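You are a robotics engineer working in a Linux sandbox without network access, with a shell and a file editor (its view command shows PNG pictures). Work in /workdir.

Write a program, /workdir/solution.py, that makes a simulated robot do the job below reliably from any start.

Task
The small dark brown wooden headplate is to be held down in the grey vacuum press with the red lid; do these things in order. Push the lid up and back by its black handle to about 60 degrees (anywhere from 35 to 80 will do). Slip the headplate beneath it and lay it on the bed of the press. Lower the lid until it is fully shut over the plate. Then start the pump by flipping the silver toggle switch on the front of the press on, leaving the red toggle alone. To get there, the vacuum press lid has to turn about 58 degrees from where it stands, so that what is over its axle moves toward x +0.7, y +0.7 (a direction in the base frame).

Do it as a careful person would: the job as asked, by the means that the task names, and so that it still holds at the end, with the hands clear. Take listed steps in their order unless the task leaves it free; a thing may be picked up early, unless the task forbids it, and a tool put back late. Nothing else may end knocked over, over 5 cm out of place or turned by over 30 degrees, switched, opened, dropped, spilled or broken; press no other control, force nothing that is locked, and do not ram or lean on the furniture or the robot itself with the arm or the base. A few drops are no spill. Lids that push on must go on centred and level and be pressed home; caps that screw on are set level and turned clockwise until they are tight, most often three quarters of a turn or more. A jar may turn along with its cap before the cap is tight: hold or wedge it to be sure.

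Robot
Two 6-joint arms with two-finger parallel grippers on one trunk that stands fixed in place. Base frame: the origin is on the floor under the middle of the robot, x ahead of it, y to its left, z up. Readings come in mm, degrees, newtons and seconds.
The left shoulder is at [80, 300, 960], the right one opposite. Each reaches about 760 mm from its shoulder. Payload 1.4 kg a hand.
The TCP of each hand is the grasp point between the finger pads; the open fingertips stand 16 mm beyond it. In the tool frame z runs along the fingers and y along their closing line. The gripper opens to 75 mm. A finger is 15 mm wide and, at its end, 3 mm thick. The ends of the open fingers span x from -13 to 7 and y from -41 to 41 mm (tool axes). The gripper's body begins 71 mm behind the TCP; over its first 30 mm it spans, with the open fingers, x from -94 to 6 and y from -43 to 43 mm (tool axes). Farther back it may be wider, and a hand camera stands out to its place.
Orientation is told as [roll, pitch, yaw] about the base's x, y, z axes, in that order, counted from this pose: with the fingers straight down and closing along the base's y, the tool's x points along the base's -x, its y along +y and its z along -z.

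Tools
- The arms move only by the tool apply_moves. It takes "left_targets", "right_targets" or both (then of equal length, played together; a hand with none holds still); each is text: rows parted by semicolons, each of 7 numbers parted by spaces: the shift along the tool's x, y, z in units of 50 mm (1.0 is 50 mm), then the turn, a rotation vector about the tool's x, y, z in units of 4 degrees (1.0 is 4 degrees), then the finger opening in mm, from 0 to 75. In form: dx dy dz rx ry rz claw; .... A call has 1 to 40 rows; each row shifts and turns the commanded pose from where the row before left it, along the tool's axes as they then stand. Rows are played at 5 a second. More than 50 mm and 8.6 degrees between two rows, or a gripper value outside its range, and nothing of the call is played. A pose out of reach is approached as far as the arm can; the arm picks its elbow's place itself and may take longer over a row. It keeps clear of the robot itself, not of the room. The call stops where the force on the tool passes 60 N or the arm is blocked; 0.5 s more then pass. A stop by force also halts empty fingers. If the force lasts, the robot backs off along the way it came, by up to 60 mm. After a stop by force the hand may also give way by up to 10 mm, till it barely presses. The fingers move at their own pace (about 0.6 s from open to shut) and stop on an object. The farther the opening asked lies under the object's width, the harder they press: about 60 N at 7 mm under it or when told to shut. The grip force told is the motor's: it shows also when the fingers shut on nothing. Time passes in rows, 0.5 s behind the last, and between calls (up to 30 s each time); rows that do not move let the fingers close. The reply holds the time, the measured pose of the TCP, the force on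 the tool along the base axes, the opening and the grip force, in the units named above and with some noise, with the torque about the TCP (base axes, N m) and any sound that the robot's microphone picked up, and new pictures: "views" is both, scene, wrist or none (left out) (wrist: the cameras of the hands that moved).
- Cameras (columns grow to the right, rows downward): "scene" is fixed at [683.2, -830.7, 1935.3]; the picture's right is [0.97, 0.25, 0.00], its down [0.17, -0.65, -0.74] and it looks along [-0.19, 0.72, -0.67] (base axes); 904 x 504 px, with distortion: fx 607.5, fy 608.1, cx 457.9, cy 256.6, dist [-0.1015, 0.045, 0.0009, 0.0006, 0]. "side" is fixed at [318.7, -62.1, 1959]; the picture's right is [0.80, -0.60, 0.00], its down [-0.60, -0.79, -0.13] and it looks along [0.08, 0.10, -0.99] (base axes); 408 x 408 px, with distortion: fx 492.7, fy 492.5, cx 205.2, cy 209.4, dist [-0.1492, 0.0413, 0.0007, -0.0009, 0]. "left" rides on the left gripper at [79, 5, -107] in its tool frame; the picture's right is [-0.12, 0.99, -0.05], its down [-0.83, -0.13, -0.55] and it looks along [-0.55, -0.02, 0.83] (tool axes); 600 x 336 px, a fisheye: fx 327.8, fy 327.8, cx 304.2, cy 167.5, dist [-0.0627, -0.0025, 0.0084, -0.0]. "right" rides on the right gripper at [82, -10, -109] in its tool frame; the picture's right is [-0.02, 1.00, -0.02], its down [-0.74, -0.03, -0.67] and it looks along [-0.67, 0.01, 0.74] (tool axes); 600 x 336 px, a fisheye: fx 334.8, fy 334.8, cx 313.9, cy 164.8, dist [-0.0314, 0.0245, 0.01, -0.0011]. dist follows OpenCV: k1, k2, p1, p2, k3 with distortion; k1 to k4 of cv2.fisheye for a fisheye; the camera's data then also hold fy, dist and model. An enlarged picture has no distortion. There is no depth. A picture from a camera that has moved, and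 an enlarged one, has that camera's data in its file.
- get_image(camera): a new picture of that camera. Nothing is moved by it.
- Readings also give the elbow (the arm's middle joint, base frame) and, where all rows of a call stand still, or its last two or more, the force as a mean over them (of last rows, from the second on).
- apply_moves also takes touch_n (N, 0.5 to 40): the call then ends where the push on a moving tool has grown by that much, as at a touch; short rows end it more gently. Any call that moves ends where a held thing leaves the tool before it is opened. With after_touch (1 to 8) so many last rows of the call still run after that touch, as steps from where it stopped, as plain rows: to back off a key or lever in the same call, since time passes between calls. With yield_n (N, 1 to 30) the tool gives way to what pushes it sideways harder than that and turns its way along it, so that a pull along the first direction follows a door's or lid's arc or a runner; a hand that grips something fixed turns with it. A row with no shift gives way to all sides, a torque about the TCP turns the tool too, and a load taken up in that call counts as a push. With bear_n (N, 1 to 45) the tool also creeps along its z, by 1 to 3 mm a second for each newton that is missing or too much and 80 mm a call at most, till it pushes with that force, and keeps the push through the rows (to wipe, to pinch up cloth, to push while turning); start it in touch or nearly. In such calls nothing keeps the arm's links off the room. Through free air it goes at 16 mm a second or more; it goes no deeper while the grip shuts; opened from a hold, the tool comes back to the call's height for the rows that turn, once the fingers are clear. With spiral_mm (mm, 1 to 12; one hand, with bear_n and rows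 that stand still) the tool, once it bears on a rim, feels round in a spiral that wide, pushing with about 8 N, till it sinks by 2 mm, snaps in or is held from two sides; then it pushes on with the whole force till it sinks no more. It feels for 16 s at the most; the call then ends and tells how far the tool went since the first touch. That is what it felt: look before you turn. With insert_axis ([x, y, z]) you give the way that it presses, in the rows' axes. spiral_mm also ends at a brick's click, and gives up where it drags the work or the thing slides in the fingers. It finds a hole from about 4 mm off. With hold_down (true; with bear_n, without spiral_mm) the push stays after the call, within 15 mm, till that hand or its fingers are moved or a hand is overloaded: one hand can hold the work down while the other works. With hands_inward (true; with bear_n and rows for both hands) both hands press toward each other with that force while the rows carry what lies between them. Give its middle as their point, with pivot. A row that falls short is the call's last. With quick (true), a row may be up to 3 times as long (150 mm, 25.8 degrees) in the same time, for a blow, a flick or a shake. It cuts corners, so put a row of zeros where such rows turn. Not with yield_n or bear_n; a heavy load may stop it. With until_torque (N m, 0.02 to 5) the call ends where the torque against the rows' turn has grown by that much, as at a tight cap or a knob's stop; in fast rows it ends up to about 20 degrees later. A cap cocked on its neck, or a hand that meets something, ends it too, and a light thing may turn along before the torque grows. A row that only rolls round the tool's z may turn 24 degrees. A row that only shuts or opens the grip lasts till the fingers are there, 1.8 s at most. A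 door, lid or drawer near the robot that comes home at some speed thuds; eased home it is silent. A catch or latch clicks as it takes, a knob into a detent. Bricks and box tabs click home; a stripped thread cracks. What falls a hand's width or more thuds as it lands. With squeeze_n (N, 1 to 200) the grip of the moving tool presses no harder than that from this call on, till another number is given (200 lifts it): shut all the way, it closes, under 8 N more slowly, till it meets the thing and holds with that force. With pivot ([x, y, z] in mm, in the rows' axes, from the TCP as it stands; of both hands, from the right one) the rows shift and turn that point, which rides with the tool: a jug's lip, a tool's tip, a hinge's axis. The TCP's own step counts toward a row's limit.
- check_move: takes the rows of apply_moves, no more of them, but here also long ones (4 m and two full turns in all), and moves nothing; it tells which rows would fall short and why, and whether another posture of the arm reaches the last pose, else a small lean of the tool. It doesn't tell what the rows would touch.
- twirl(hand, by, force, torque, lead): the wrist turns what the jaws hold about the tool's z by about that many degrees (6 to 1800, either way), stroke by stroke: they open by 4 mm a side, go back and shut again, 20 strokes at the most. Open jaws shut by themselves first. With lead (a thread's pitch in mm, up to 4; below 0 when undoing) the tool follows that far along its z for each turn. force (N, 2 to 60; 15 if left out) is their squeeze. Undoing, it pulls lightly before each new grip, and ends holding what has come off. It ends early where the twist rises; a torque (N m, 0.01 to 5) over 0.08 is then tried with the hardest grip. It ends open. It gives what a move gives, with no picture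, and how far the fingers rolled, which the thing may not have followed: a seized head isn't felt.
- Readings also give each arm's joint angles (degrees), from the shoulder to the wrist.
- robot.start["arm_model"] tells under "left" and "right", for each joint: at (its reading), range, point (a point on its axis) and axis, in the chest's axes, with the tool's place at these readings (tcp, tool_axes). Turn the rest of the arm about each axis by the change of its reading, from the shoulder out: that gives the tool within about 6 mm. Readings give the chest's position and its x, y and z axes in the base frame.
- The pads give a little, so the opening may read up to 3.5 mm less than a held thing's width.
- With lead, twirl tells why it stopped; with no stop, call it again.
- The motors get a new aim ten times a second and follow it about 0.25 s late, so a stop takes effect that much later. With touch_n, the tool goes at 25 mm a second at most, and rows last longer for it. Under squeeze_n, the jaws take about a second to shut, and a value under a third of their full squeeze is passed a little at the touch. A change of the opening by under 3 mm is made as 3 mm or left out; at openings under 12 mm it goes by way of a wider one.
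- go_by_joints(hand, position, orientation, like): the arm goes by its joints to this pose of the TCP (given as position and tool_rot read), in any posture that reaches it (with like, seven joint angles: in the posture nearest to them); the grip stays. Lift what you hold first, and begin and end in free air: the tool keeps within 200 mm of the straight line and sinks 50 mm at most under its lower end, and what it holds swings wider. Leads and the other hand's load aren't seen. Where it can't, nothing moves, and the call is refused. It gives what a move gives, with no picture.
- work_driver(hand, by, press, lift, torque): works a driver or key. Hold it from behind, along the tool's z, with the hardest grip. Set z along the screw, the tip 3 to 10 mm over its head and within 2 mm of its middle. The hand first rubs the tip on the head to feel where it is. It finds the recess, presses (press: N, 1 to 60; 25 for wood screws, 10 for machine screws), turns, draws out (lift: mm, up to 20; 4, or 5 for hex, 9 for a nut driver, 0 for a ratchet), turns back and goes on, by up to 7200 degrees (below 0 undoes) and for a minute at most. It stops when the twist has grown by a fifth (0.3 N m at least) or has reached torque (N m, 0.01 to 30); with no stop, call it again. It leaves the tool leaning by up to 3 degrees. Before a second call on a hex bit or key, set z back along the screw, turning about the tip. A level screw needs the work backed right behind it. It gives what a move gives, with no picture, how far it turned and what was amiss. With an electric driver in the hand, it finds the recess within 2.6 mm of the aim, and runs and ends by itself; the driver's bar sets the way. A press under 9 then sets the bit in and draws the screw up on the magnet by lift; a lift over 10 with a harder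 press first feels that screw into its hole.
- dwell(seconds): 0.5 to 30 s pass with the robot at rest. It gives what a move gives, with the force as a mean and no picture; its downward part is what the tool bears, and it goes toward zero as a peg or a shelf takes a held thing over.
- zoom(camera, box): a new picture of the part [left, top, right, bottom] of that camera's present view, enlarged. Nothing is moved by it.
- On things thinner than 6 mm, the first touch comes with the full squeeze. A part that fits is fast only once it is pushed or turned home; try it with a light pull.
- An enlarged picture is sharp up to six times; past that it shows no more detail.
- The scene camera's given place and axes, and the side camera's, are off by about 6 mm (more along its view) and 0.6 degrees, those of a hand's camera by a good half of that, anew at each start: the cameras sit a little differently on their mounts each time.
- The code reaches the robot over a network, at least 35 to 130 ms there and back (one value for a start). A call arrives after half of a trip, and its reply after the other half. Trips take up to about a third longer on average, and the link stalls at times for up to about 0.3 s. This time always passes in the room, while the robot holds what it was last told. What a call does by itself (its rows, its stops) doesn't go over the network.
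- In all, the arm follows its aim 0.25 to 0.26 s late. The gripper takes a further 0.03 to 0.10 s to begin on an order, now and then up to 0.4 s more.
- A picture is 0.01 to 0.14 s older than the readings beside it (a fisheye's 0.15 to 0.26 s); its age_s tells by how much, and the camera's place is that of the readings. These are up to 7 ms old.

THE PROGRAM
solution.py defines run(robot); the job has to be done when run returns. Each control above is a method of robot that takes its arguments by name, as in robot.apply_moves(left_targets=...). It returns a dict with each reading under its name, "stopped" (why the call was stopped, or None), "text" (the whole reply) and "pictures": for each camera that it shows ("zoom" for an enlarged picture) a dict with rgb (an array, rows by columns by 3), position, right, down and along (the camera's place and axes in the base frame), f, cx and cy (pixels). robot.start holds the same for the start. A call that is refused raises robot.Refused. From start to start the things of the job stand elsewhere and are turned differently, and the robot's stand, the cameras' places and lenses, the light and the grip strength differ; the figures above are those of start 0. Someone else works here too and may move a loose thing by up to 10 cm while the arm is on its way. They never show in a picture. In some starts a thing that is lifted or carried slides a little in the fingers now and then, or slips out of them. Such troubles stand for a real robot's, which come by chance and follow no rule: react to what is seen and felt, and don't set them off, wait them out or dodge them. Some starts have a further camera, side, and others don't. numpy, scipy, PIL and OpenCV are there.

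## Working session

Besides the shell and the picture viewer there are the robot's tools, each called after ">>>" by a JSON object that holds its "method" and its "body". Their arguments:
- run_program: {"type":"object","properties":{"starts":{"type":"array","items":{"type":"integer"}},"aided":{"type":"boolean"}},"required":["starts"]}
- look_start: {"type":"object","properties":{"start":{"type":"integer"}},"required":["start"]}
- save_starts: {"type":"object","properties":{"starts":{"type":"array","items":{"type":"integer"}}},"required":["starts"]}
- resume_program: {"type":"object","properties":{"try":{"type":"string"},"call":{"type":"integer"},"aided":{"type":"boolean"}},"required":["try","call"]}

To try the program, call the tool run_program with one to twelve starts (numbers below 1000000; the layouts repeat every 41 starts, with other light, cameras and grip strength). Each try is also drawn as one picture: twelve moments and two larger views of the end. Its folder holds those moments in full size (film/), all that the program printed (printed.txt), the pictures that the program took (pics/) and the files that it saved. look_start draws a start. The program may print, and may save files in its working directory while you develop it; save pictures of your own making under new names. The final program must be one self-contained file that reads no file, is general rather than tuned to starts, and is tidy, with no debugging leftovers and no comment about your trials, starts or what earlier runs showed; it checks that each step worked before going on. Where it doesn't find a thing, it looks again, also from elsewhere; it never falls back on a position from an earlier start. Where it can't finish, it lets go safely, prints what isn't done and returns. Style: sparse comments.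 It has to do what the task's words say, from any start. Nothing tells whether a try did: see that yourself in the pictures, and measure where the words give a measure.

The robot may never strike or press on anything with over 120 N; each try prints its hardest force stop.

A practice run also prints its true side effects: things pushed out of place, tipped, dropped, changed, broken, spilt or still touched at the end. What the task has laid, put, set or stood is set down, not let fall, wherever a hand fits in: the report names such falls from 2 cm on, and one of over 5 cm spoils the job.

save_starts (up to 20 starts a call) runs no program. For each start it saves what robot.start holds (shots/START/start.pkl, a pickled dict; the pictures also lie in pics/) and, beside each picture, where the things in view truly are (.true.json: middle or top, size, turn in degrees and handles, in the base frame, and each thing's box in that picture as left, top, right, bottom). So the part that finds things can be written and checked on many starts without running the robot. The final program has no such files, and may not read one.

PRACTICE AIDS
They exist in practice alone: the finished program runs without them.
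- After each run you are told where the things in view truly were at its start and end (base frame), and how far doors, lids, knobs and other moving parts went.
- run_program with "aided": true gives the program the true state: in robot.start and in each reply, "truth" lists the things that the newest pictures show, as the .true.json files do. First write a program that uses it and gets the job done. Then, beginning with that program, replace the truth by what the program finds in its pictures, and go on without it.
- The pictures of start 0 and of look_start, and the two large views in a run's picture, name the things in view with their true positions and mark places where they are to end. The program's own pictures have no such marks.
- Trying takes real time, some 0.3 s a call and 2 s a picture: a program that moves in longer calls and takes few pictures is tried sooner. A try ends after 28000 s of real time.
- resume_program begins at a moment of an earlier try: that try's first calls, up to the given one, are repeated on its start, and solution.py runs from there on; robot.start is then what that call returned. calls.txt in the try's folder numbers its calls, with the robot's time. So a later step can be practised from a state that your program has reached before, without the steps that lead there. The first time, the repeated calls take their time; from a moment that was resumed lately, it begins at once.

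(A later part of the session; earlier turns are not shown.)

```bash
cd /workdir && ls && cat mk && wc -l src/*.py && cat src/a_geom.py src/b_kin.py src/c_model.py
```

```text
build.py
dbg.txt
dev.py
e1.py
ed.py
lg
mk
mont.py
o1
o1.txt
o2
o2.txt
off.py
pics
runs
shots
solution.py
src
src_v1
src_v2
src_v3
start0
t1.py
t10.py
t11.py
t12.py
t13.py
t14.py
t15.py
t16.py
t17.py
t18.py
t19.py
t2.py
t20.py
t21.py
t22.py
t23.py
t24.py
t25.py
t26.py
t27.py
t28.py
t29.py
t3.py
t30.py
t31.py
t32.py
t33.py
t34.py
t35.py
t36.py
t37.py
t38.py
t39.py
t4.py
t40.py
t41.py
t42.py
t43.py
t44.py
t45.py
t46.py
t5.py
t6.py
t7.py
t8.py
t9.py
tab.py
v
python build.py a_geom b_kin c_model d_fit e_see f_arm g_cell h_plan i_job $1
   139 src/a_geom.py
    66 src/b_kin.py
   210 src/c_model.py
   246 src/d_fit.py
   134 src/e_see.py
   212 src/f_arm.py
   223 src/g_cell.py
   211 src/h_plan.py
   302 src/i_job.py
    58 src/x0.py
    37 src/x1.py
    19 src/x2.py
    19 src/x3.py
    27 src/x4.py
    35 src/y1.py
    19 src/y2.py
    28 src/y3.py
    28 src/y4.py
    88 src/z_dbg.py
  2101 total
import collections
import itertools
import re

import cv2
import numpy as np
from scipy.optimize import least_squares
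from scipy.spatial.transform import Rotation

EX, EY, EZ = np.eye(3)


def unit(v):
    v = np.asarray(v, float)
    return v / np.maximum(np.linalg.norm(v, axis=-1, keepdims=True), 1e-12)


def turn(axis, degrees):
    """Rotation matrices about x, y or z (0, 1, 2), for one angle or an array."""
    a = np.radians(np.asarray(degrees, float))
    i, j = (axis + 1) % 3, (axis + 2) % 3
    m = np.zeros(a.shape + (3, 3))
    m[..., axis, axis] = 1
    m[..., i, i] = m[..., j, j] = np.cos(a)
    m[..., j, i] = np.sin(a)
    m[..., i, j] = -np.sin(a)
    return m


def frame(rot=np.eye(3), at=(0, 0, 0)):
    rot, at = np.asarray(rot, float), np.asarray(at, float)
    t = np.zeros(np.broadcast_shapes(rot.shape[:-2], at.shape[:-1]) + (4, 4))
    t[..., :3, :3], t[..., :3, 3], t[..., 3, 3] = rot, at, 1
    return t


def shift(x, y, z):
    return frame(at=(x, y, z))


def inv(t):
    rot = np.swapaxes(t[..., :3, :3], -1, -2)
    return frame(rot, -(rot @ t[..., :3, 3:])[..., 0])


def carry(t, points):
    points = np.asarray(points, float)
    if points.ndim == 1:
        return t[..., :3, :3] @ points + t[..., :3, 3]
    return points @ np.swapaxes(t[..., :3, :3], -1, -2) + t[..., None, :3, 3]


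def from_step(step):
    """Frame from a shift (mm) and a rotation vector (degrees)."""
    return frame(cv2.Rodrigues(np.radians(np.asarray(step[3:], float)))[0], step[:3])


def to_step(t):
    return np.r_[t[:3, 3], Rotation.from_matrix(t[:3, :3]).as_rotvec(degrees=True)]


def between(a, b, share):
    return a @ from_step(to_step(inv(a) @ b) * share)


def heading(t):
    return np.degrees(np.arctan2(t[1, 0], t[0, 0]))


def tones(rgb):
    """Log brightness, redness and yellowness: steps in them don't depend on the light."""
    r, g, b = np.moveaxis(np.asarray(rgb, np.float32) + 15, -1, 0)
    return np.stack([0.6 * np.log(r + g), 1.5 * np.log(r / g), 1.2 * np.log(g / b)], -1)


def sample(image, pixels):
    at = np.asarray(pixels, np.float32)
    return cv2.remap(image, at[..., 0], at[..., 1], cv2.INTER_LINEAR, borderMode=cv2.BORDER_REPLICATE)


class View:
    """A picture with its lens and the pose of its camera."""

    def __init__(self, picture):
        self.rgb = np.ascontiguousarray(picture["rgb"], np.uint8)
        self.size = np.array(self.rgb.shape[1::-1])
        axes = np.column_stack([picture[k] for k in ("right", "down", "along")])
        self.pose = frame(Rotation.from_matrix(axes).as_matrix(), picture["position"])
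        self.focal = np.array([picture["f"], picture.get("fy") or picture["f"]], float)
        self.centre = np.array([picture["cx"], picture["cy"]], float)
        self.fisheye = picture.get("model") == "fisheye"
        dist = picture.get("dist")
        self.dist = np.r_[[] if dist is None else dist, np.zeros(5)][:5]
        self.smooth = cv2.GaussianBlur(self.rgb.astype(np.float32), (0, 0), 0.6)
        self.hidden = np.zeros(self.rgb.shape[:2], np.uint8)
        self.gradients = {}

    def pixels(self, points):
        """Pixels of points given in the camera's frame."""
        x, y, z = np.moveaxis(np.asarray(points, float), -1, 0)
        k = self.dist
        if self.fisheye:
            r = np.maximum(np.hypot(x, y), 1e-9)
            a = np.minimum(np.arctan2(r, z), 1.5)
            s = a * (1 + k[0] * a**2 + k[1] * a**4 + k[2] * a**6 + k[3] * a**8) / r
            u, v = x * s, y * s
        else:
            z = np.maximum(z, 0.6 * np.hypot(x, y) + 1e-6)
            x, y = x / z, y / z
            r2 = x * x + y * y
            s = 1 + k[0] * r2 + k[1] * r2**2 + k[4] * r2**3
            u = x * s + 2 * k[2] * x * y + k[3] * (r2 + 2 * x * x)
            v = y * s + k[2] * (r2 + 2 * y * y) + 2 * k[3] * x * y
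        return np.stack([u, v], -1) * self.focal + self.centre

    def rays(self, pixels):
        """Unit rays, in the camera's frame, through pixels."""
        flat = ((np.asarray(pixels, float) - self.centre) / self.focal).reshape(-1, 1, 2)
        if self.fisheye:
            flat = cv2.fisheye.undistortPoints(flat, np.eye(3), self.dist[:4])
        else:
            flat = cv2.undistortPoints(flat, np.eye(3), self.dist)
        return unit(np.c_[flat[:, 0], np.ones(len(flat))])

    def holds(self, pixels, border=0):
        return np.all((pixels >= border) & (pixels <= self.size - 1 - border), -1)

    def gradient(self, blur):
        if blur not in self.gradients:
            tone = cv2.GaussianBlur(tones(self.smooth), (0, 0), blur) * (2.5 * blur)
            self.gradients[blur] = np.concatenate(np.gradient(tone, axis=(1, 0)), -1)
        return self.gradients[blur]

    def hide(self, centres, radii):
        """Masks the hull of spheres given in the camera's frame."""
        around = unit(list(itertools.product((-1, 0, 1), repeat=3)))
        points = (centres[:, None] + radii[:, None, None] * around).reshape(-1, 3)
        if (points[:, 2] > 0).all():
            cv2.fillConvexPoly(self.hidden, cv2.convexHull(self.pixels(points).astype(np.int32)), 255)
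from a_geom import *  # build


class Chain:
    """Kinematics of one arm. Joints: swing, three pitches, wrist lean, wrist roll."""

    def __init__(self, model, chest):
        points = np.array(model["point"], float)[[0, 1, 3, 4, 5, 6]] + chest
        axes = np.array(model["axis"], float)[[0, 1, 3, 4, 5, 6]]
        tool = frame(np.array(model["tool_axes"]).T, np.array(model["tcp"]) + chest)
        self.sign = np.array([axes[0, 2], 1, 1, 1, axes[0, 2], axes[0, 2]]).round()
        q = self.from_reading(model["at"])
        ends = [self.from_reading(end) for end in np.array(model["range"]).T]
        self.low, self.high = np.minimum(*ends), np.maximum(*ends)
        self.base = np.r_[points[0, :2], points[1, 2]]
        wrist = points[4] + axes[4] * (axes[4] @ (points[5] - points[4]))
        self.out = np.linalg.norm(points[1] - self.base)
        self.upper, self.fore = np.linalg.norm(np.diff(points[1:4], axis=0), axis=1)
        self.neck = np.linalg.norm(wrist - points[3])
        fore = turn(2, -q[0]) @ (points[3] - points[2])
        self.crook = np.degrees(np.arctan2(fore[0], fore[2])) - q[1] - q[2]
        self.hand = -carry(inv(tool), wrist)

    def from_reading(self, angles):
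        return (np.array(angles, float)[[0, 1, 3, 4, 5, 6]] - [0, 0, 0, 0, 90, 0]) * self.sign

    def links(self, q):
        """Frames of upper arm, forearm, wrist housing, wrist and tool."""
        q = np.asarray(q, float)
        swing = turn(2, q[..., 0])
        pitch = np.cumsum(q[..., 1:4], -1)
        upper = swing @ turn(1, pitch[..., 0])
        fore = swing @ turn(1, pitch[..., 1] + self.crook)
        neck = swing @ turn(1, pitch[..., 2])
        tool = neck @ turn(0, q[..., 4]) @ turn(2, q[..., 5])
        shoulder = self.base + self.out * swing[..., 0]
        elbow = shoulder + self.upper * upper[..., 2]
        knuckle = elbow + self.fore * fore[..., 2]
        wrist = knuckle + self.neck * neck[..., 2]
        return (frame(upper, shoulder), frame(fore, elbow), frame(neck, knuckle),
                frame(tool, wrist + tool @ self.hand))

    def tool(self, q):
        return self.links(q)[-1]

    def solve(self, tool):
        """Joint angles for tool poses. For those out of reach the elbow comes out straight."""
        rot = tool[..., :3, :3]
        wrist = tool[..., :3, 3] - rot @ self.hand - self.base
        swing = np.degrees(np.arctan2(wrist[..., 1], wrist[..., 0]))
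        m = turn(2, -swing) @ rot
        lean = np.arcsin(np.clip(-m[..., 1, 2], -1, 1))
        pitch = (np.arctan2(m[..., 0, 2], m[..., 2, 2]) + 0.7) % (2 * np.pi) - 0.7
        roll = np.arctan2(m[..., 1, 0], m[..., 1, 1])
        r = np.hypot(wrist[..., 0], wrist[..., 1]) - self.out - self.neck * np.sin(pitch)
        z = wrist[..., 2] - self.neck * np.cos(pitch)
        cos = (r * r + z * z - self.upper**2 - self.fore**2) / (2 * self.upper * self.fore)
        bend = np.arccos(np.clip(cos, -1, 1))
        lift = np.arctan2(r, z) - np.arctan2(self.fore * np.sin(bend), self.upper + self.fore * np.cos(bend))
        q = np.degrees(np.stack([np.radians(swing), lift, bend, pitch - lift - bend, lean, roll], -1))
        return q + np.array([0, 0, -1, 1, 0, 0]) * self.crook

    def spare(self, q):
        """Degrees left to the nearest joint limit, or a like measure for the straight elbow."""
        bend = np.maximum(q[..., 2] + self.crook, 0)
        return np.minimum(np.minimum(q - self.low, self.high - q).min(-1), bend**2 / 66)
from b_kin import *  # build

# Press frame: origin in the middle of the bed, x toward the hinge, y to the left, z up.
BENCH_Z = -114.0
LID_HALF = np.array([120.0, 165.0])
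BED_HALF = np.array([90.0, 130.0])
RIM_TOP, LID_TOP = 28.8, 33.8
HINGE = np.array([124.0, 0.0, 28.0])
BAR = np.array([-100.0, 0.0, 68.0])
POST = 35.0
PUMP = np.array([-132.0, 130.0, -62.0])
VENT = np.array([-132.0, 50.0, -62.0])
GAUGE = np.array([-141.0, -50.0, -65.0])
LEVER_ENDS = np.array([[0, 0, 0], [-28.5, 0, 0]])
LEVER_TIP = np.array([-25.0, 0.0, 0.0])
THROW = 25.0
PLATE_HALF = np.array([65.0, 30.0, 7.0])
WIDE = 75.0
LEVERS = np.array([9, 8, 7, 4.5, 3.5, 2.5])  # mm that the arm's far parts move for a degree of each joint

# Keep-out boxes (low corner, high corner) in the frames of press, lid and robot.
BENCH_BOX = ((-190, -2000, -260), (700, 350, BENCH_Z))
LITTER_BOX = ((-190, -400, BENCH_Z), (200, 350, BENCH_Z + 16))
FLANGE_BOX = ((-131, -199, BENCH_Z), (131, 199, BENCH_Z + 5))
BODY_BOX = ((-132, -179, BENCH_Z), (130, 179, 0))
PUMP_BOX = ((-162, 125, -80), (-130, 135, -44))
BOARD_BOX = ((200, -2000, BENCH_Z), (236, 335, 86))
OUTLET_BOX = ((165, -150, -10), (200, -62, 86))
ROOM_BOXES = [
    BENCH_BOX,
    FLANGE_BOX,
    BODY_BOX,
    ((-162, 45, -80), (-130, 55, -44)),
    ((-143, -85, -100), (-130, -15, -30)),
    BOARD_BOX,
    OUTLET_BOX,
    ((200, 283, 86), (236, 318, 1500)),
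    ((270, -2000, BENCH_Z), (700, 100, 450)),
    ((-130, -2000, BENCH_Z), (200, -385, 50)),
]
RIM_BOXES = [((-120, -165, -3.7), (-106, 165, RIM_TOP)), ((106, -165, -3.7), (120, 165, RIM_TOP)),
             ((-120, -165, -3.7), (120, -151, RIM_TOP)), ((-120, 151, -3.7), (120, 165, RIM_TOP))]
LID_BOX = ((-120, -165, RIM_TOP), (120, 165, LID_TOP))
DIAPHRAGM_BOX = ((-104, -148, 22), (104, 148, RIM_TOP))
HANDLE_BOX = ((-105, -43, LID_TOP), (-95, 43, 73))
TRUNK_BOXES = [
    ((-75, -430, 0), (165, 430, 852)),
    ((-85, -35, 850), (-15, 35, 1700)),
    ((-130, -100, 1480), (90, 100, 1750)),
]

# The arm as spheres (x, y, z, radius) in the frames of its links.
UPPER_BALLS = [(0, 0, z, 38) for z in (0, 50, 100, 150, 200)] + [(0, 0, 264, 55)]
FORE_BALLS = [(-50, 0, 25, 48)] + [(-58 + 58 * s, 0, 14 + 238 * s, 35) for s in (0.25, 0.4, 0.55, 0.7, 0.85)]
NECK_BALLS = [(0, 0, 0, 45), (-40, 0, 38, 30), (-50, 0, 74, 33), (-74, 0, 74, 34)]
HAND_BALLS = ([(x, y, -72, 17) for x in (-80, -44, -8) for y in (-29, 0, 29)] + [(-85, 0, -98, 18)]
              + [(-44, 0, z, 32) for z in (-100, -125, -150, -178)] + [(x, 0, -120, 10) for x in (5, 30, 55)])
FINGER_BALLS = [(-2.5, 2, 13.5, 2.5), (4.5, 2, 13.5, 2.5), (-13, 3.5, 2, 3.5), (3, 4, 2, 4), (-24, 5, -10, 5),
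                (1, 6, -10, 6), (-36, 8, -24, 8), (-1, 8, -24, 8), (-50, 14, -38, 12), (-27, 13, -38, 13),
                (-5, 13, -38, 12), (-68, 20, -47, 11), (-87, 20, -50, 11), (-2, 20, -52, 11), (-35, 20, -52, 11)]
PLATE_BALLS = [(x, y, 0, 8) for x in range(-60, 61, 20) for y in (-25, 0, 25) if y or abs(x) == 60]


def lid_frame(angle):
    return frame(at=HINGE) @ frame(turn(1, angle)) @ frame(at=-HINGE)


def lever_frame(angle, pivot=PUMP):
    return frame(turn(1, angle), pivot)


def flat(plate):
    """The pose of the plate once it has sunk onto the bed or the bench beneath it."""
    floor = 0 if plate[2, 3] > BENCH_Z / 2 else BENCH_Z
    return frame(turn(2, heading(plate)), np.r_[plate[:2, 3], floor + PLATE_HALF[2]])


def hand_balls(lens, gap, load=None, slack=0.0):
    """Spheres of the hand. Fingers and load are shrunk by slack: they may come that much closer to things."""
    finger = np.array(FINGER_BALLS) + [0, gap / 2, 0, -slack]
    parts = [HAND_BALLS, [np.r_[carry(lens, -12 * EZ), 21]], finger, finger * [1, -1, 1, 1]]
    if load is not None:
        plate = np.array(PLATE_BALLS, float)
        parts.append(np.c_[carry(load, plate[:, :3]), plate[:, 3] - slack])
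    return np.vstack(parts)


def finger_distance(points, gap):
    """Distance of points, in the tool frame, from the wedge that the fingers sweep as they close."""
    x, y, z = np.moveaxis(points, -1, 0)
    thick = np.interp(z, (-50, -12, 14), (23, 7.3, 2.7))
    return np.max([x - 7, z - 16, 0.72 * (z - 16) - 0.69 * (x + 5.5), np.abs(y) - gap / 2 - thick], 0)


def arm_balls(chain, q, hand):
    parts = [np.array(b, float) for b in (UPPER_BALLS, FORE_BALLS, NECK_BALLS, hand)]
    centres = np.concatenate([carry(t, b[:, :3]) for t, b in zip(chain.links(q), parts)], -2)
    return centres, np.vstack(parts)[:, 3]


def box_distance(points, box):
    low, high = np.array(box, float)
    x, y, z = (np.abs(points[..., i] - (low[i] + high[i]) / 2) - (high[i] - low[i]) / 2 for i in range(3))
    outside = np.sqrt(np.maximum(x, 0)**2 + np.maximum(y, 0)**2 + np.maximum(z, 0)**2)
    return outside + np.minimum(np.maximum(np.maximum(x, y), z), 0)


def ball_gaps(a, a_radii, b, b_radii):
    square = (a * a).sum(-1)[..., :, None] + (b * b).sum(-1)[..., None, :] - 2 * a @ np.swapaxes(b, -1, -2)
    return (np.sqrt(np.maximum(square, 0)) - a_radii[:, None] - b_radii).min((-1, -2))


class Space:
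    """Clearance of one arm from the room, the robot and the other arm."""

    def __init__(self, arm, hand, boxes):
        self.arm, self.chain, self.hand, self.boxes, self.other = arm, arm.chain, hand, boxes, None

    def clearance(self, q):
        centres, radii = arm_balls(self.chain, q, self.hand)
        links = len(UPPER_BALLS) + len(FORE_BALLS) - 2
        tip = len(radii) - len(self.hand)
        least = ball_gaps(centres[..., :links, :], radii[:links], centres[..., tip:, :], radii[tip:]) + 15
        centres, radii = centres[..., 2:, :], radii[2:]
        for pose, boxes in self.boxes + [(np.eye(4), TRUNK_BOXES)]:
            local = carry(inv(pose), centres)
            for box in boxes:
                least = np.minimum(least, (box_distance(local, box) - radii).min(-1))
        if self.other is not None:
            least = np.minimum(least, ball_gaps(centres, radii, *self.other) - 15)
        return least

    def regular(self, q):
        """Whether the arm is off its singular postures."""
        wrist = carry(self.chain.tool(q), -self.chain.hand) - self.chain.base
        ahead = (wrist * turn(2, q[..., 0])[..., 0]).sum(-1)
        return (q[..., 1] > -42) & (np.abs(q[..., 4]) < 80) & (ahead > 100)

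    def trace(self, corners, step=18.0):
        """Joint-space polyline, sampled so that no part moves much more than step mm."""
        path = [np.array(corners[:1])]
        for a, b in zip(corners, corners[1:]):
            path.append(np.linspace(a, b, int(self.length([a, b]) / step) + 2)[1:])
        return np.vstack(path)

    @staticmethod
    def length(corners):
        return np.linalg.norm(np.diff(corners, axis=0) * LEVERS, axis=1).sum()

    def route(self, start, goal, margin=30.0, allowed=None):
        """Short clear path in joint space, or None. The margin tapers to that of the two ends."""
        ends = np.array([start, goal])
        end_clear, spare = self.clearance(ends), min(self.arm.spare(ends).min() - 0.2, 0.5)
        rng = np.random.default_rng(int(100 * np.abs(ends).sum()))

        def fine(q):
            away = np.linalg.norm((q[:, None] - ends) * LEVERS, axis=-1)
            good = (self.regular(q) | (away[:, 0] < 80)) & (self.arm.spare(q) > spare)
            good &= self.clearance(q) >= np.minimum(margin, (end_clear - 2 + 0.12 * away).min(1))
            return good if allowed is None else good & allowed(self.chain.tool(q))

        def free(a, b):
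            q = self.trace([a, b])[1:-1]
            return not len(q) or (fine(q[::4]).all() and fine(q).all())

        if free(start, goal):
            return self.trace([start, goal])
        trees = [[(ends[0], None)], [(ends[1], None)]]
        for attempt in range(400):
            own, far = trees[attempt % 2], trees[1 - attempt % 2]
            samples = self.scatter(own[rng.integers(len(own))][0], far[0][0], rng)
            good = fine(samples)
            if not good.any():
                continue
            q = samples[good.argmax()]
            near = min(own, key=lambda node: self.length([node[0], q]))
            if not free(near[0], q):
                continue
            own.append((q, near))
            meet = min(far, key=lambda node: self.length([node[0], q]))
            if free(q, meet[0]):
                halves = []
                for node in (own[-1], meet):
                    halves.append([])
                    while node:
                        halves[-1].append(node[0])
                        node = node[1]
                corners = halves[attempt % 2][::-1] + halves[1 - attempt % 2]
                return self.trace(self.shorten(corners, free, rng))
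        return None

    def scatter(self, q, toward, rng, count=10):
        """Random postures around one, changed either by the joints or by shifting and swivelling the tool."""
        size = rng.choice([4, 10, 25])
        if rng.random() < 0.5:
            return q + rng.random((count, 1))**3 * (toward - q) + size * rng.normal(size=(count, 6))
        tool = self.chain.tool(q)
        rot = turn(2, 1.5 * size * rng.normal(size=count)) @ tool[:3, :3]
        return self.chain.solve(frame(rot, tool[:3, 3] + 5 * size * rng.normal(size=(count, 3))))

    @staticmethod
    def shorten(corners, free, rng):
        for _ in range(30):
            if len(corners) < 3:
                break
            i, j = np.sort(rng.choice(len(corners) - 1, 2, replace=False))
            a, b = (corners[k] + rng.random() * (corners[k + 1] - corners[k]) for k in (i, j))
            if free(a, b):
                corners = corners[:i + 1] + [a, b] + corners[j + 1:]
        return corners
```

```bash
cd /workdir && cat src/d_fit.py src/e_see.py
```

```text
from c_model import *  # build

RED, MAROON, BLACK, PANEL, GREY = (180, 90, 68), (130, 45, 33), (32, 28, 25), (46, 42, 39), (85, 81, 76)
WOOD, WHITE, WALNUT, STEEL = (145, 100, 53), (200, 175, 140), (76, 51, 37), (130, 112, 92)


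class Box:
    def __init__(self, part, box, paint):
        self.part, self.paint = part, paint
        self.low, self.high = np.array(box, float)

    def hit(self, eye, rays):
        rays = np.where(np.abs(rays) < 1e-9, 1e-9, rays)
        a, b = (self.low - eye) / rays, (self.high - eye) / rays
        near, far = np.minimum(a, b).max(1), np.maximum(a, b).min(1)
        return np.where((near < far) & (near > 0), near, np.inf)

    def edges(self, eye):
        for k in range(3):
            i, j = (k + 1) % 3, (k + 2) % 3
            for a, b in itertools.product((self.low, self.high), repeat=2):
                start = self.low.copy()
                start[i], start[j] = a[i], b[j]
                end = start.copy()
                end[k] = self.high[k]
                facing = (eye - start) * (2 * start - self.low - self.high) > 0
                if facing[i] or facing[j]:
                    yield start, end


class Rod:
    def __init__(self, part, ends, radius, paint):
        self.part, self.paint, self.radius = part, paint, radius
        self.start, self.end = np.array(ends, float)
        self.axis, self.length = unit(self.end - self.start), np.linalg.norm(self.end - self.start)

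    def hit(self, eye, rays):
        up, rise = (eye - self.start) @ self.axis, rays @ self.axis + 1e-12
        off, flat = eye - self.start - up * self.axis, rays - rise[:, None] * self.axis
        a, b = (flat * flat).sum(1) + 1e-12, flat @ off
        root = np.sqrt(np.maximum(b * b - a * (off @ off - self.radius**2), 0))
        caps = np.array([-up / rise, (self.length - up) / rise])
        near, far = np.maximum((-b - root) / a, caps.min(0)), np.minimum((root - b) / a, caps.max(0))
        return np.where((near < far) & (near > 0), near, np.inf)

    def edges(self, eye):
        side = self.radius * unit(np.cross(self.axis, eye - self.start))
        yield self.start + side, self.end + side
        yield self.start - side, self.end - side
        a = np.linspace(0, 2 * np.pi, int(self.radius) + 8)[:, None]
        for centre in (self.start, self.end):
            ring = centre + np.cos(a) * side + np.sin(a) * np.cross(self.axis, side)
            yield from zip(ring, ring[1:])


class Fan:
    """Triangles that share their first corner."""

    def __init__(self, part, corners, paint):
        self.part, self.paint, self.corners = part, paint, np.array(corners, float)

    def hit(self, eye, rays):
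        near = np.full(len(rays), np.inf)
        for a, b in self.edges(eye):
            mix = rays @ np.linalg.inv(np.array([self.corners[0], a, b]) - eye)
            inside = (mix > 0).all(1)
            near[inside] = np.minimum(near[inside], 1 / mix[inside].sum(1))
        return near

    def edges(self, eye):
        return zip(self.corners[1:], self.corners[2:])


BACKDROP = [
    Box("press", BENCH_BOX, WOOD),
    Box("press", BOARD_BOX, WOOD),
    Box("press", OUTLET_BOX, None),
    Box("press", ((-110, -155, -4), (110, 155, 0)), BLACK),
    Rod("press", (GAUGE + 10 * EX, GAUGE), 35, PANEL),
]
PRESS_SOLIDS = [
    Box("press", ((-130.3, -198.5, BENCH_Z), (130.3, 198.5, BENCH_Z + 1.5)), GREY),
    Box("press", ((-130.5, -178, BENCH_Z + 1.5), (130, 178, -3.7)), GREY),
    Box("press", ((-131, -174.6, BENCH_Z + 1.6), (-125, 174.6, -11)), PANEL),
    Rod("press", (GAUGE, GAUGE - 0.2 * EX), 32.8, WHITE),
    Rod("press", carry(lever_frame(-THROW, VENT), LEVER_ENDS), 3.9, MAROON),
] + [Box("press", box, BLACK) for box in RIM_BOXES]
LID_SOLIDS = [Box("lid", LID_BOX, RED), Box("lid", DIAPHRAGM_BOX, RED),
              Rod("lid", (BAR - 42.5 * EY, BAR + 42.5 * EY), 4.7, BLACK)]
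LID_SOLIDS += [Rod("lid", ((BAR[0], y, LID_TOP), BAR + y * EY), 3.6, BLACK) for y in (-POST, POST)]
FIXTURES = PRESS_SOLIDS + LID_SOLIDS + BACKDROP
LEVER_SOLID = Rod("lever", LEVER_ENDS, 3.6, STEEL)
PLATE_SOLID = Box("plate", (-PLATE_HALF, PLATE_HALF), WALNUT)
FINGER_OUTLINE = np.array([(7, 0, -63), (7, 23.2, -63), (7, 23.1, -50.3), (7, 7.3, -12), (7, 2.7, 14.2),
                           (7, 0.4, 16), (-5.5, 0, 16), (-42, 2.5, -19), (-75, 4.8, -50)])


def finger_solids(gap):
    return [Fan("hand", (FINGER_OUTLINE + gap / 2 * EY) * [1, side, 1], PANEL) for side in (1, -1)]


def cast(solids, poses, rays):
    """Distance to, and index of, the first solid along each ray from the camera."""
    local = {part: (inv(t)[:3, 3], rays @ t[:3, :3]) for part, t in poses.items()}
    hits = np.array([s.hit(*local[s.part]) for s in solids])
    return hits.min(0), np.where(np.isfinite(hits.min(0)), hits.argmin(0), -1)


class Outline:
    """The visible edge points of a set of solids, each with the colour step expected across it."""

    def __init__(self, view, traced, others, poses, spacing=6.0, border=4):
        solids = traced + others
        points, tangents, owners = [np.zeros((0, 3))], [np.zeros((0, 3))], []
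        for n, solid in enumerate(traced):
            pose = poses[solid.part]
            run = 0.0
            for start, end in solid.edges(inv(pose)[:3, 3]):
                dense = np.linspace(start, end, int(np.linalg.norm(end - start) / 1.5) + 2)
                steps = np.linalg.norm(np.diff(view.pixels(carry(pose, dense)), axis=0), axis=1)
                marks = np.r_[run, run + np.cumsum(steps)]
                run = marks[-1]
                chosen = ((dense[1:] + dense[:-1]) / 2)[np.diff(marks // spacing) > 0]
                points.append(chosen)
                tangents.append(np.tile(unit(end - start), (len(chosen), 1)))
                owners += [n] * len(chosen)
        self.points, self.owner = np.vstack(points), np.array(owners, int)
        self.part = np.array([s.part for s in solids])[self.owner]
        seen = self.placed(poses)
        pixels = view.pixels(seen)
        along = unit(view.pixels(self.placed(poses, self.points + np.vstack(tangents))) - pixels)
        self.normal = along[:, ::-1] * [1, -1]
        keep = view.holds(pixels, border) & (seen[:, 2] > 15)
        self.step = np.zeros((len(keep), 3))
        if keep.any():
            keep[keep] = sample(view.hidden, pixels[keep][None])[0] == 0
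        if keep.any():
            at, normal, depth = pixels[keep], self.normal[keep], np.linalg.norm(seen[keep], axis=1)
            paints = tones([s.paint or [np.nan] * 3 for s in solids] + [WOOD])
            (far_a, a), (far_b, b) = (cast(solids, poses, view.rays(at + d * normal)) for d in (1.5, -1.5))
            self.step[keep] = step = np.nan_to_num(paints[a] - paints[b])
            clear = cast(solids, poses, unit(seen[keep]))[0] > depth - 2.5
            own = (a == self.owner[keep]) | (b == self.owner[keep])
            keep[keep] = clear & own & (np.linalg.norm(step, axis=1) > 0.2)
        for name in ("points", "owner", "part", "normal", "step"):
            setattr(self, name, getattr(self, name)[keep])
        self.size = np.linalg.norm(self.step, axis=1)
        self.weight = np.minimum(self.size / 0.7, 1)

    def placed(self, poses, points=None):
        points = self.points if points is None else points
        out = np.zeros_like(points)
        for part, pose in poses.items():
            out[self.part == part] = carry(pose, points[self.part == part])
        return out

    def match(self, steps):
        """How well colour steps (..., point, 3) agree with the expected ones, 0 to 1."""
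        along = (steps * self.step).sum(-1) / self.size
        likeness = np.maximum(along, 0) / np.sqrt((steps * steps).sum(-1) + 1e-6)
        return np.tanh(2.2 * along / self.size) * likeness**2


class Fit:
    """Lays the edges of the traced solids over a picture. place(p) gives each part's pose in the
    camera's frame, for numbers p that are expected to be 0 with a deviation of 1."""

    def __init__(self, view, traced, others, place, count):
        self.view, self.traced, self.others, self.place = view, traced, others, place
        self.p, self.spread, self.outline = np.zeros(count), np.eye(count), None
        self.score, self.share, self.found = -np.inf, 0.0, np.zeros(0, bool)
        for p in [self.p] + self.guesses():
            self.refine(p)

    def slopes(self, outline, p):
        seen = outline.placed(self.place(p))
        return seen, np.array([(outline.placed(self.place(p + 0.01 * e)) - seen) / 0.01 for e in np.eye(len(p))])

    def guesses(self):
        """Annealed random search, from blurred edges to sharp ones."""
        view, rng = self.view, np.random.default_rng(1)
        outline = Outline(view, self.traced, self.others, self.place(self.p), 11.0, -25)
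        if len(outline.points) < 8:
            return []
        seen, slopes = self.slopes(outline, self.p)
        moves = ((view.pixels(seen + 0.01 * slopes) - view.pixels(seen)) * outline.normal).sum(-1) / 0.01
        stiffness = moves @ moves.T / moves.shape[1]
        cloud = self.p + 1.3 * rng.normal(size=(1500, len(self.p)))
        for blur in (10, 7, 5, 3.5, 2.5):
            pixels = view.pixels(seen + np.tensordot(cloud - self.p, slopes, 1))
            slope = sample(view.gradient(blur), pixels)
            steps = slope[..., :3] * outline.normal[:, :1] + slope[..., 3:] * outline.normal[:, 1:]
            shown = view.holds(pixels, 2) & (sample(view.hidden, pixels) == 0)
            score = np.where(shown, outline.match(steps), 0.25) @ outline.weight / outline.weight.sum()
            best = cloud[np.argsort(0.003 * (cloud * cloud).sum(1) - score)[:60]]
            jitter = np.linalg.cholesky(np.linalg.inv(4 * np.eye(len(self.p)) + stiffness * (2.2 / blur)**2))
            cloud = np.vstack([best, np.repeat(best, 10, 0) + rng.normal(size=(600, len(self.p))) @ jitter.T])
        picks = []
        for p in best:
            if all((p - other) @ stiffness @ (p - other) > 16 for other in picks):
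                picks.append(p)
        return picks[:3]

    def refine(self, p):
        view = self.view
        for round_, reach in enumerate((10, 7, 5, 3, 3)):
            if round_ in (0, 3):
                outline = Outline(view, self.traced, self.others, self.place(p))
                if len(outline.points) < 8:
                    return
            seen, slopes = self.slopes(outline, p)
            pixels = view.pixels(seen)
            offset, strength = self.nearest_edges(outline, pixels, reach)
            moves = (((view.pixels(seen + 0.01 * slopes) - pixels) * outline.normal).sum(-1) / 0.01).T
            change = np.zeros(len(p))
            for scale in (reach / 2, reach / 3, reach / 4):
                weight = outline.weight * strength / (1 + ((offset - moves @ change) / scale)**2)**2 / 4
                spread = np.linalg.inv(moves.T * weight @ moves + np.eye(len(p)))
                change = spread @ (moves.T @ (weight * offset) - p)
            p = p + change
        found = (np.abs(offset - moves @ change) < 1.6) & (strength > 0.3)
        score = outline.weight @ (found - 0.4) - 0.5 * p @ p
        if score > self.score:
            self.p, self.score, self.spread, self.outline, self.found = p, score, spread, outline, found
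            self.share = outline.weight @ found / outline.weight.sum()

    def nearest_edges(self, outline, pixels, reach):
        offsets = np.arange(-reach - 2, reach + 2.1, 0.5)
        at = pixels + offsets[:, None, None] * outline.normal
        across = outline.normal[:, ::-1] * [1.2, -1.2]
        rgb = sum(sample(self.view.smooth, at + k * across) for k in (-1, 0, 1)) / 3
        tone = tones(rgb)
        match = outline.match(tone[8:] - tone[:-8])
        offsets = offsets[4:-4]
        sharp = np.linalg.norm(rgb[6:-2] - rgb[2:-6], axis=-1)
        pick = (match * np.sqrt(sharp) * np.exp(-0.5 * (offsets[:, None] / reach)**2)).argmax(0)
        near = np.abs(offsets[:, None] - offsets[pick]) <= 1.5
        weight = np.maximum(sharp * near - 0.6 * (sharp * near).max(0), 0) + 1e-9
        return offsets @ weight / weight.sum(0), match[pick, np.arange(len(pick))]

    def support(self, solids):
        """How many edge points of these solids were found, and their share of the visible ones."""
        if self.outline is None:
            return 0, 0.0
        own = np.isin(self.outline.owner, [self.traced.index(s) for s in solids])
        return self.found[own].sum(), self.found[own].sum() / max(own.sum(), 1)
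from d_fit import *  # build

HANDS = ("left", "right")
CAMERA_DOUBT = (7, 7, 14, 0.6, 0.6, 0.6)
PRESS_DOUBT = (20, 20, 20, 0.01, 0.01, 4)
ARM_DOUBTS = {"joints": (0.8, 0.8, 0.5, 3.5, 2.2, 3.5), "stand": (1.8, 2.5, 1.8, 0.35, 0.3, 0.5),
              "lens": (2.5, 3.2, 5, 0.3, 0.3, 0.3)}
ARM_DRIFTS = {"joints": (0.12, 0.12, 0.12, 0.3, 0.3, 0.3), "stand": (0.8, 0.8, 0.8, 0, 0, 0)}


class Survey:
    """Kalman estimate of how far the press, the cameras and the joints are from where they are read."""

    def __init__(self):
        doubts = {"press": PRESS_DOUBT, "scene": CAMERA_DOUBT, "side": CAMERA_DOUBT}
        doubts.update({(hand, kind): d for hand in HANDS for kind, d in ARM_DOUBTS.items()})
        self.slot = {name: slice(6 * n, 6 * n + 6) for n, name in enumerate(doubts)}
        self.cov = np.diag(np.concatenate(list(doubts.values()))**2)
        self.state = np.zeros(len(self.cov))
        self.guess = np.eye(4)

    def error(self, name, state=None):
        return (self.state if state is None else state)[self.slot[name]]

    def press(self, state=None):
        return self.guess @ from_step(self.error("press", state))

    def loosen(self, hand, amount):
        for kind, drift in ARM_DRIFTS.items():
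            slot = self.slot[hand, kind]
            self.cov[slot, slot] += amount * np.diag(np.square(drift))

    def modes(self, pose):
        """The six changes of state, one deviation each, that move pose(state)."""
        back = inv(pose(self.state))
        slope = np.array([to_step(pose(self.state + 0.01 * e) @ back) for e in np.eye(len(self.state))]).T / 0.01
        return self.cov @ slope.T @ np.linalg.inv(np.linalg.cholesky(slope @ self.cov @ slope.T)).T

    def learn(self, modes, fit):
        self.state = self.state + modes @ fit.p[:6]
        self.cov = self.cov - modes @ (np.eye(6) - fit.spread[:6, :6]) @ modes.T


def flatten(view, plane, low, high, cell):
    """The picture seen square-on over part of a plane: tones, their camera points and which are in view."""
    x, y = np.meshgrid(np.arange(low[0], high[0], cell), np.arange(low[1], high[1], cell))
    points = carry(plane, np.stack([x, y, 0 * x], -1))
    pixels = view.pixels(points)
    shown = view.holds(pixels) & (sample(view.hidden, pixels) == 0)
    shown &= unit(points)[..., 2] > (0.2 if view.fisheye else 0.55)
    return tones(sample(view.smooth, pixels)), points, shown


def rectangles(value, shown, half, low, cell, count):
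    """Poses and strengths of the rectangles in which value stands out most from all around them."""
    border = 3.5 * cell
    reach = int((np.hypot(*half) + 1.5 * border) / cell)
    grid = np.stack(np.meshgrid(*[np.arange(-reach, reach + 1) * cell] * 2), -1)
    layers = (np.stack([np.ones_like(value), value, value**2], -1) * shown[..., None]).astype(np.float32)

    def patch(mask):
        sums = cv2.filter2D(layers, -1, (mask / mask.sum()).astype(np.float32), borderType=cv2.BORDER_CONSTANT)
        share = np.maximum(sums[..., 0], 1e-3)
        return share, sums[..., 1] / share, sums[..., 2] / share

    yaws, scores = np.arange(0, 180, 7.5), []
    for yaw in yaws:
        local = grid @ turn(2, yaw)[:2, :2]
        out = np.abs(local) - half
        share, mean, square = patch(out.max(-1) < -cell / 2)
        level = np.sqrt(np.maximum(square - mean**2, 0)) + 0.04
        score = 0
        for k, sign in itertools.product((0, 1), (-1, 1)):
            strip = (out[..., k] > cell / 2) & (out[..., k] < border) & (out[..., 1 - k] < 0)
            seen, around, _ = patch(strip & (sign * local[..., k] > 0))
            score = score + np.sqrt(seen) * np.arcsinh((mean - around) / level) / 4
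        scores.append(np.where(share > 0.3, score * np.sqrt(share), 0))
    best, turned, found = np.max(scores, 0), np.argmax(scores, 0), []
    for _ in range(count):
        row, column = np.unravel_index(best.argmax(), best.shape)
        at = (low[0] + column * cell, low[1] + row * cell, 0)
        if best[row, column] > 0.35:
            found.append(frame(turn(2, yaws[turned[row, column]]), at))
        cv2.circle(best, (int(column), int(row)), int(np.mean(half) / cell), 0, -1)
    return found


def search_press(view, height):
    """Pose of the press, from a red rectangle of the lid's size near the given height, and its score."""
    plane, low, cell = shift(0, 0, height + LID_TOP), (-500, -1400), 10.0
    tone, _, shown = flatten(view, inv(view.pose) @ plane, low, (1200, 1400), cell)
    best = (0.0, None)
    for spot in rectangles(tone @ [0, 1, -0.6], shown, LID_HALF, low, cell, 3):
        for yaw in (0, 180):
            guess = shift(0, 0, height) @ spot @ frame(turn(2, yaw))
            if inv(guess)[0, 3] > 0:
                continue

            def place(p, seen=inv(view.pose) @ guess):
                pose = seen @ from_step(p[:6] * [14, 14, 18, 0.6, 0.6, 4])
                return {"press": pose, "lid": pose @ lid_frame(2 * p[6])}

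            fit = Fit(view, PRESS_SOLIDS + LID_SOLIDS, BACKDROP, place, 7)
            if fit.share > 0.5 and fit.score > best[0]:
                pose = view.pose @ place(fit.p)["press"]
                best = (fit.score, frame(turn(2, heading(pose)), pose[:3, 3]))
    return best


def plate_spots(view, poses, inside):
    """Likely poses of the plate, in the press frame, on the bench or (inside) on the bed."""
    floor, low, high = (0, (-104, -149), (104, 149)) if inside else (BENCH_Z, (-188, -380), (198, 348))
    plane, cell = shift(0, 0, floor + 2 * PLATE_HALF[2]), 4.0
    tone, points, shown = flatten(view, poses["press"] @ plane, low, high, cell)
    points = points.reshape(-1, 3)
    depth, behind = cast(FIXTURES, poses, unit(points))
    ground = [n for n, solid in enumerate(FIXTURES) if solid.paint == (BLACK if inside else WOOD)]
    shown &= ((depth > np.linalg.norm(points, axis=1)) & np.isin(behind, ground)).reshape(shown.shape)
    contrast = unit(tones(WALNUT) - tones(PANEL if inside else WOOD))
    spots = rectangles(tone @ contrast, shown, PLATE_HALF[:2], low, cell, 3)
    return [shift(0, 0, floor + PLATE_HALF[2]) @ spot for spot in spots]


def read_gauge(view, press):
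    """The vacuum in kPa that the gauge's red needle shows, or None if it isn't made out."""
    dial = press @ frame(np.column_stack([-EY, EZ, -EX]), GAUGE)
    scale = np.arange(-10, 110, 0.5)
    spokes = turn(2, 225 - 2.7 * scale)[:, None, :, 0] * np.arange(10, 24, 0.5)[:, None]
    pixels = view.pixels(carry(dial, spokes.reshape(-1, 3))).reshape(len(scale), -1, 2)
    redness = tones(sample(view.smooth, pixels))[..., 1].mean(1)
    redness = np.convolve(redness - np.median(redness), np.ones(7) / 7, "same")
    peak = redness.argmax()
    rival = redness[np.abs(scale - scale[peak]) > 10].max()
    return scale[peak] if view.holds(pixels).all() and redness[peak] > max(2 * rival, 0.03) else None
```

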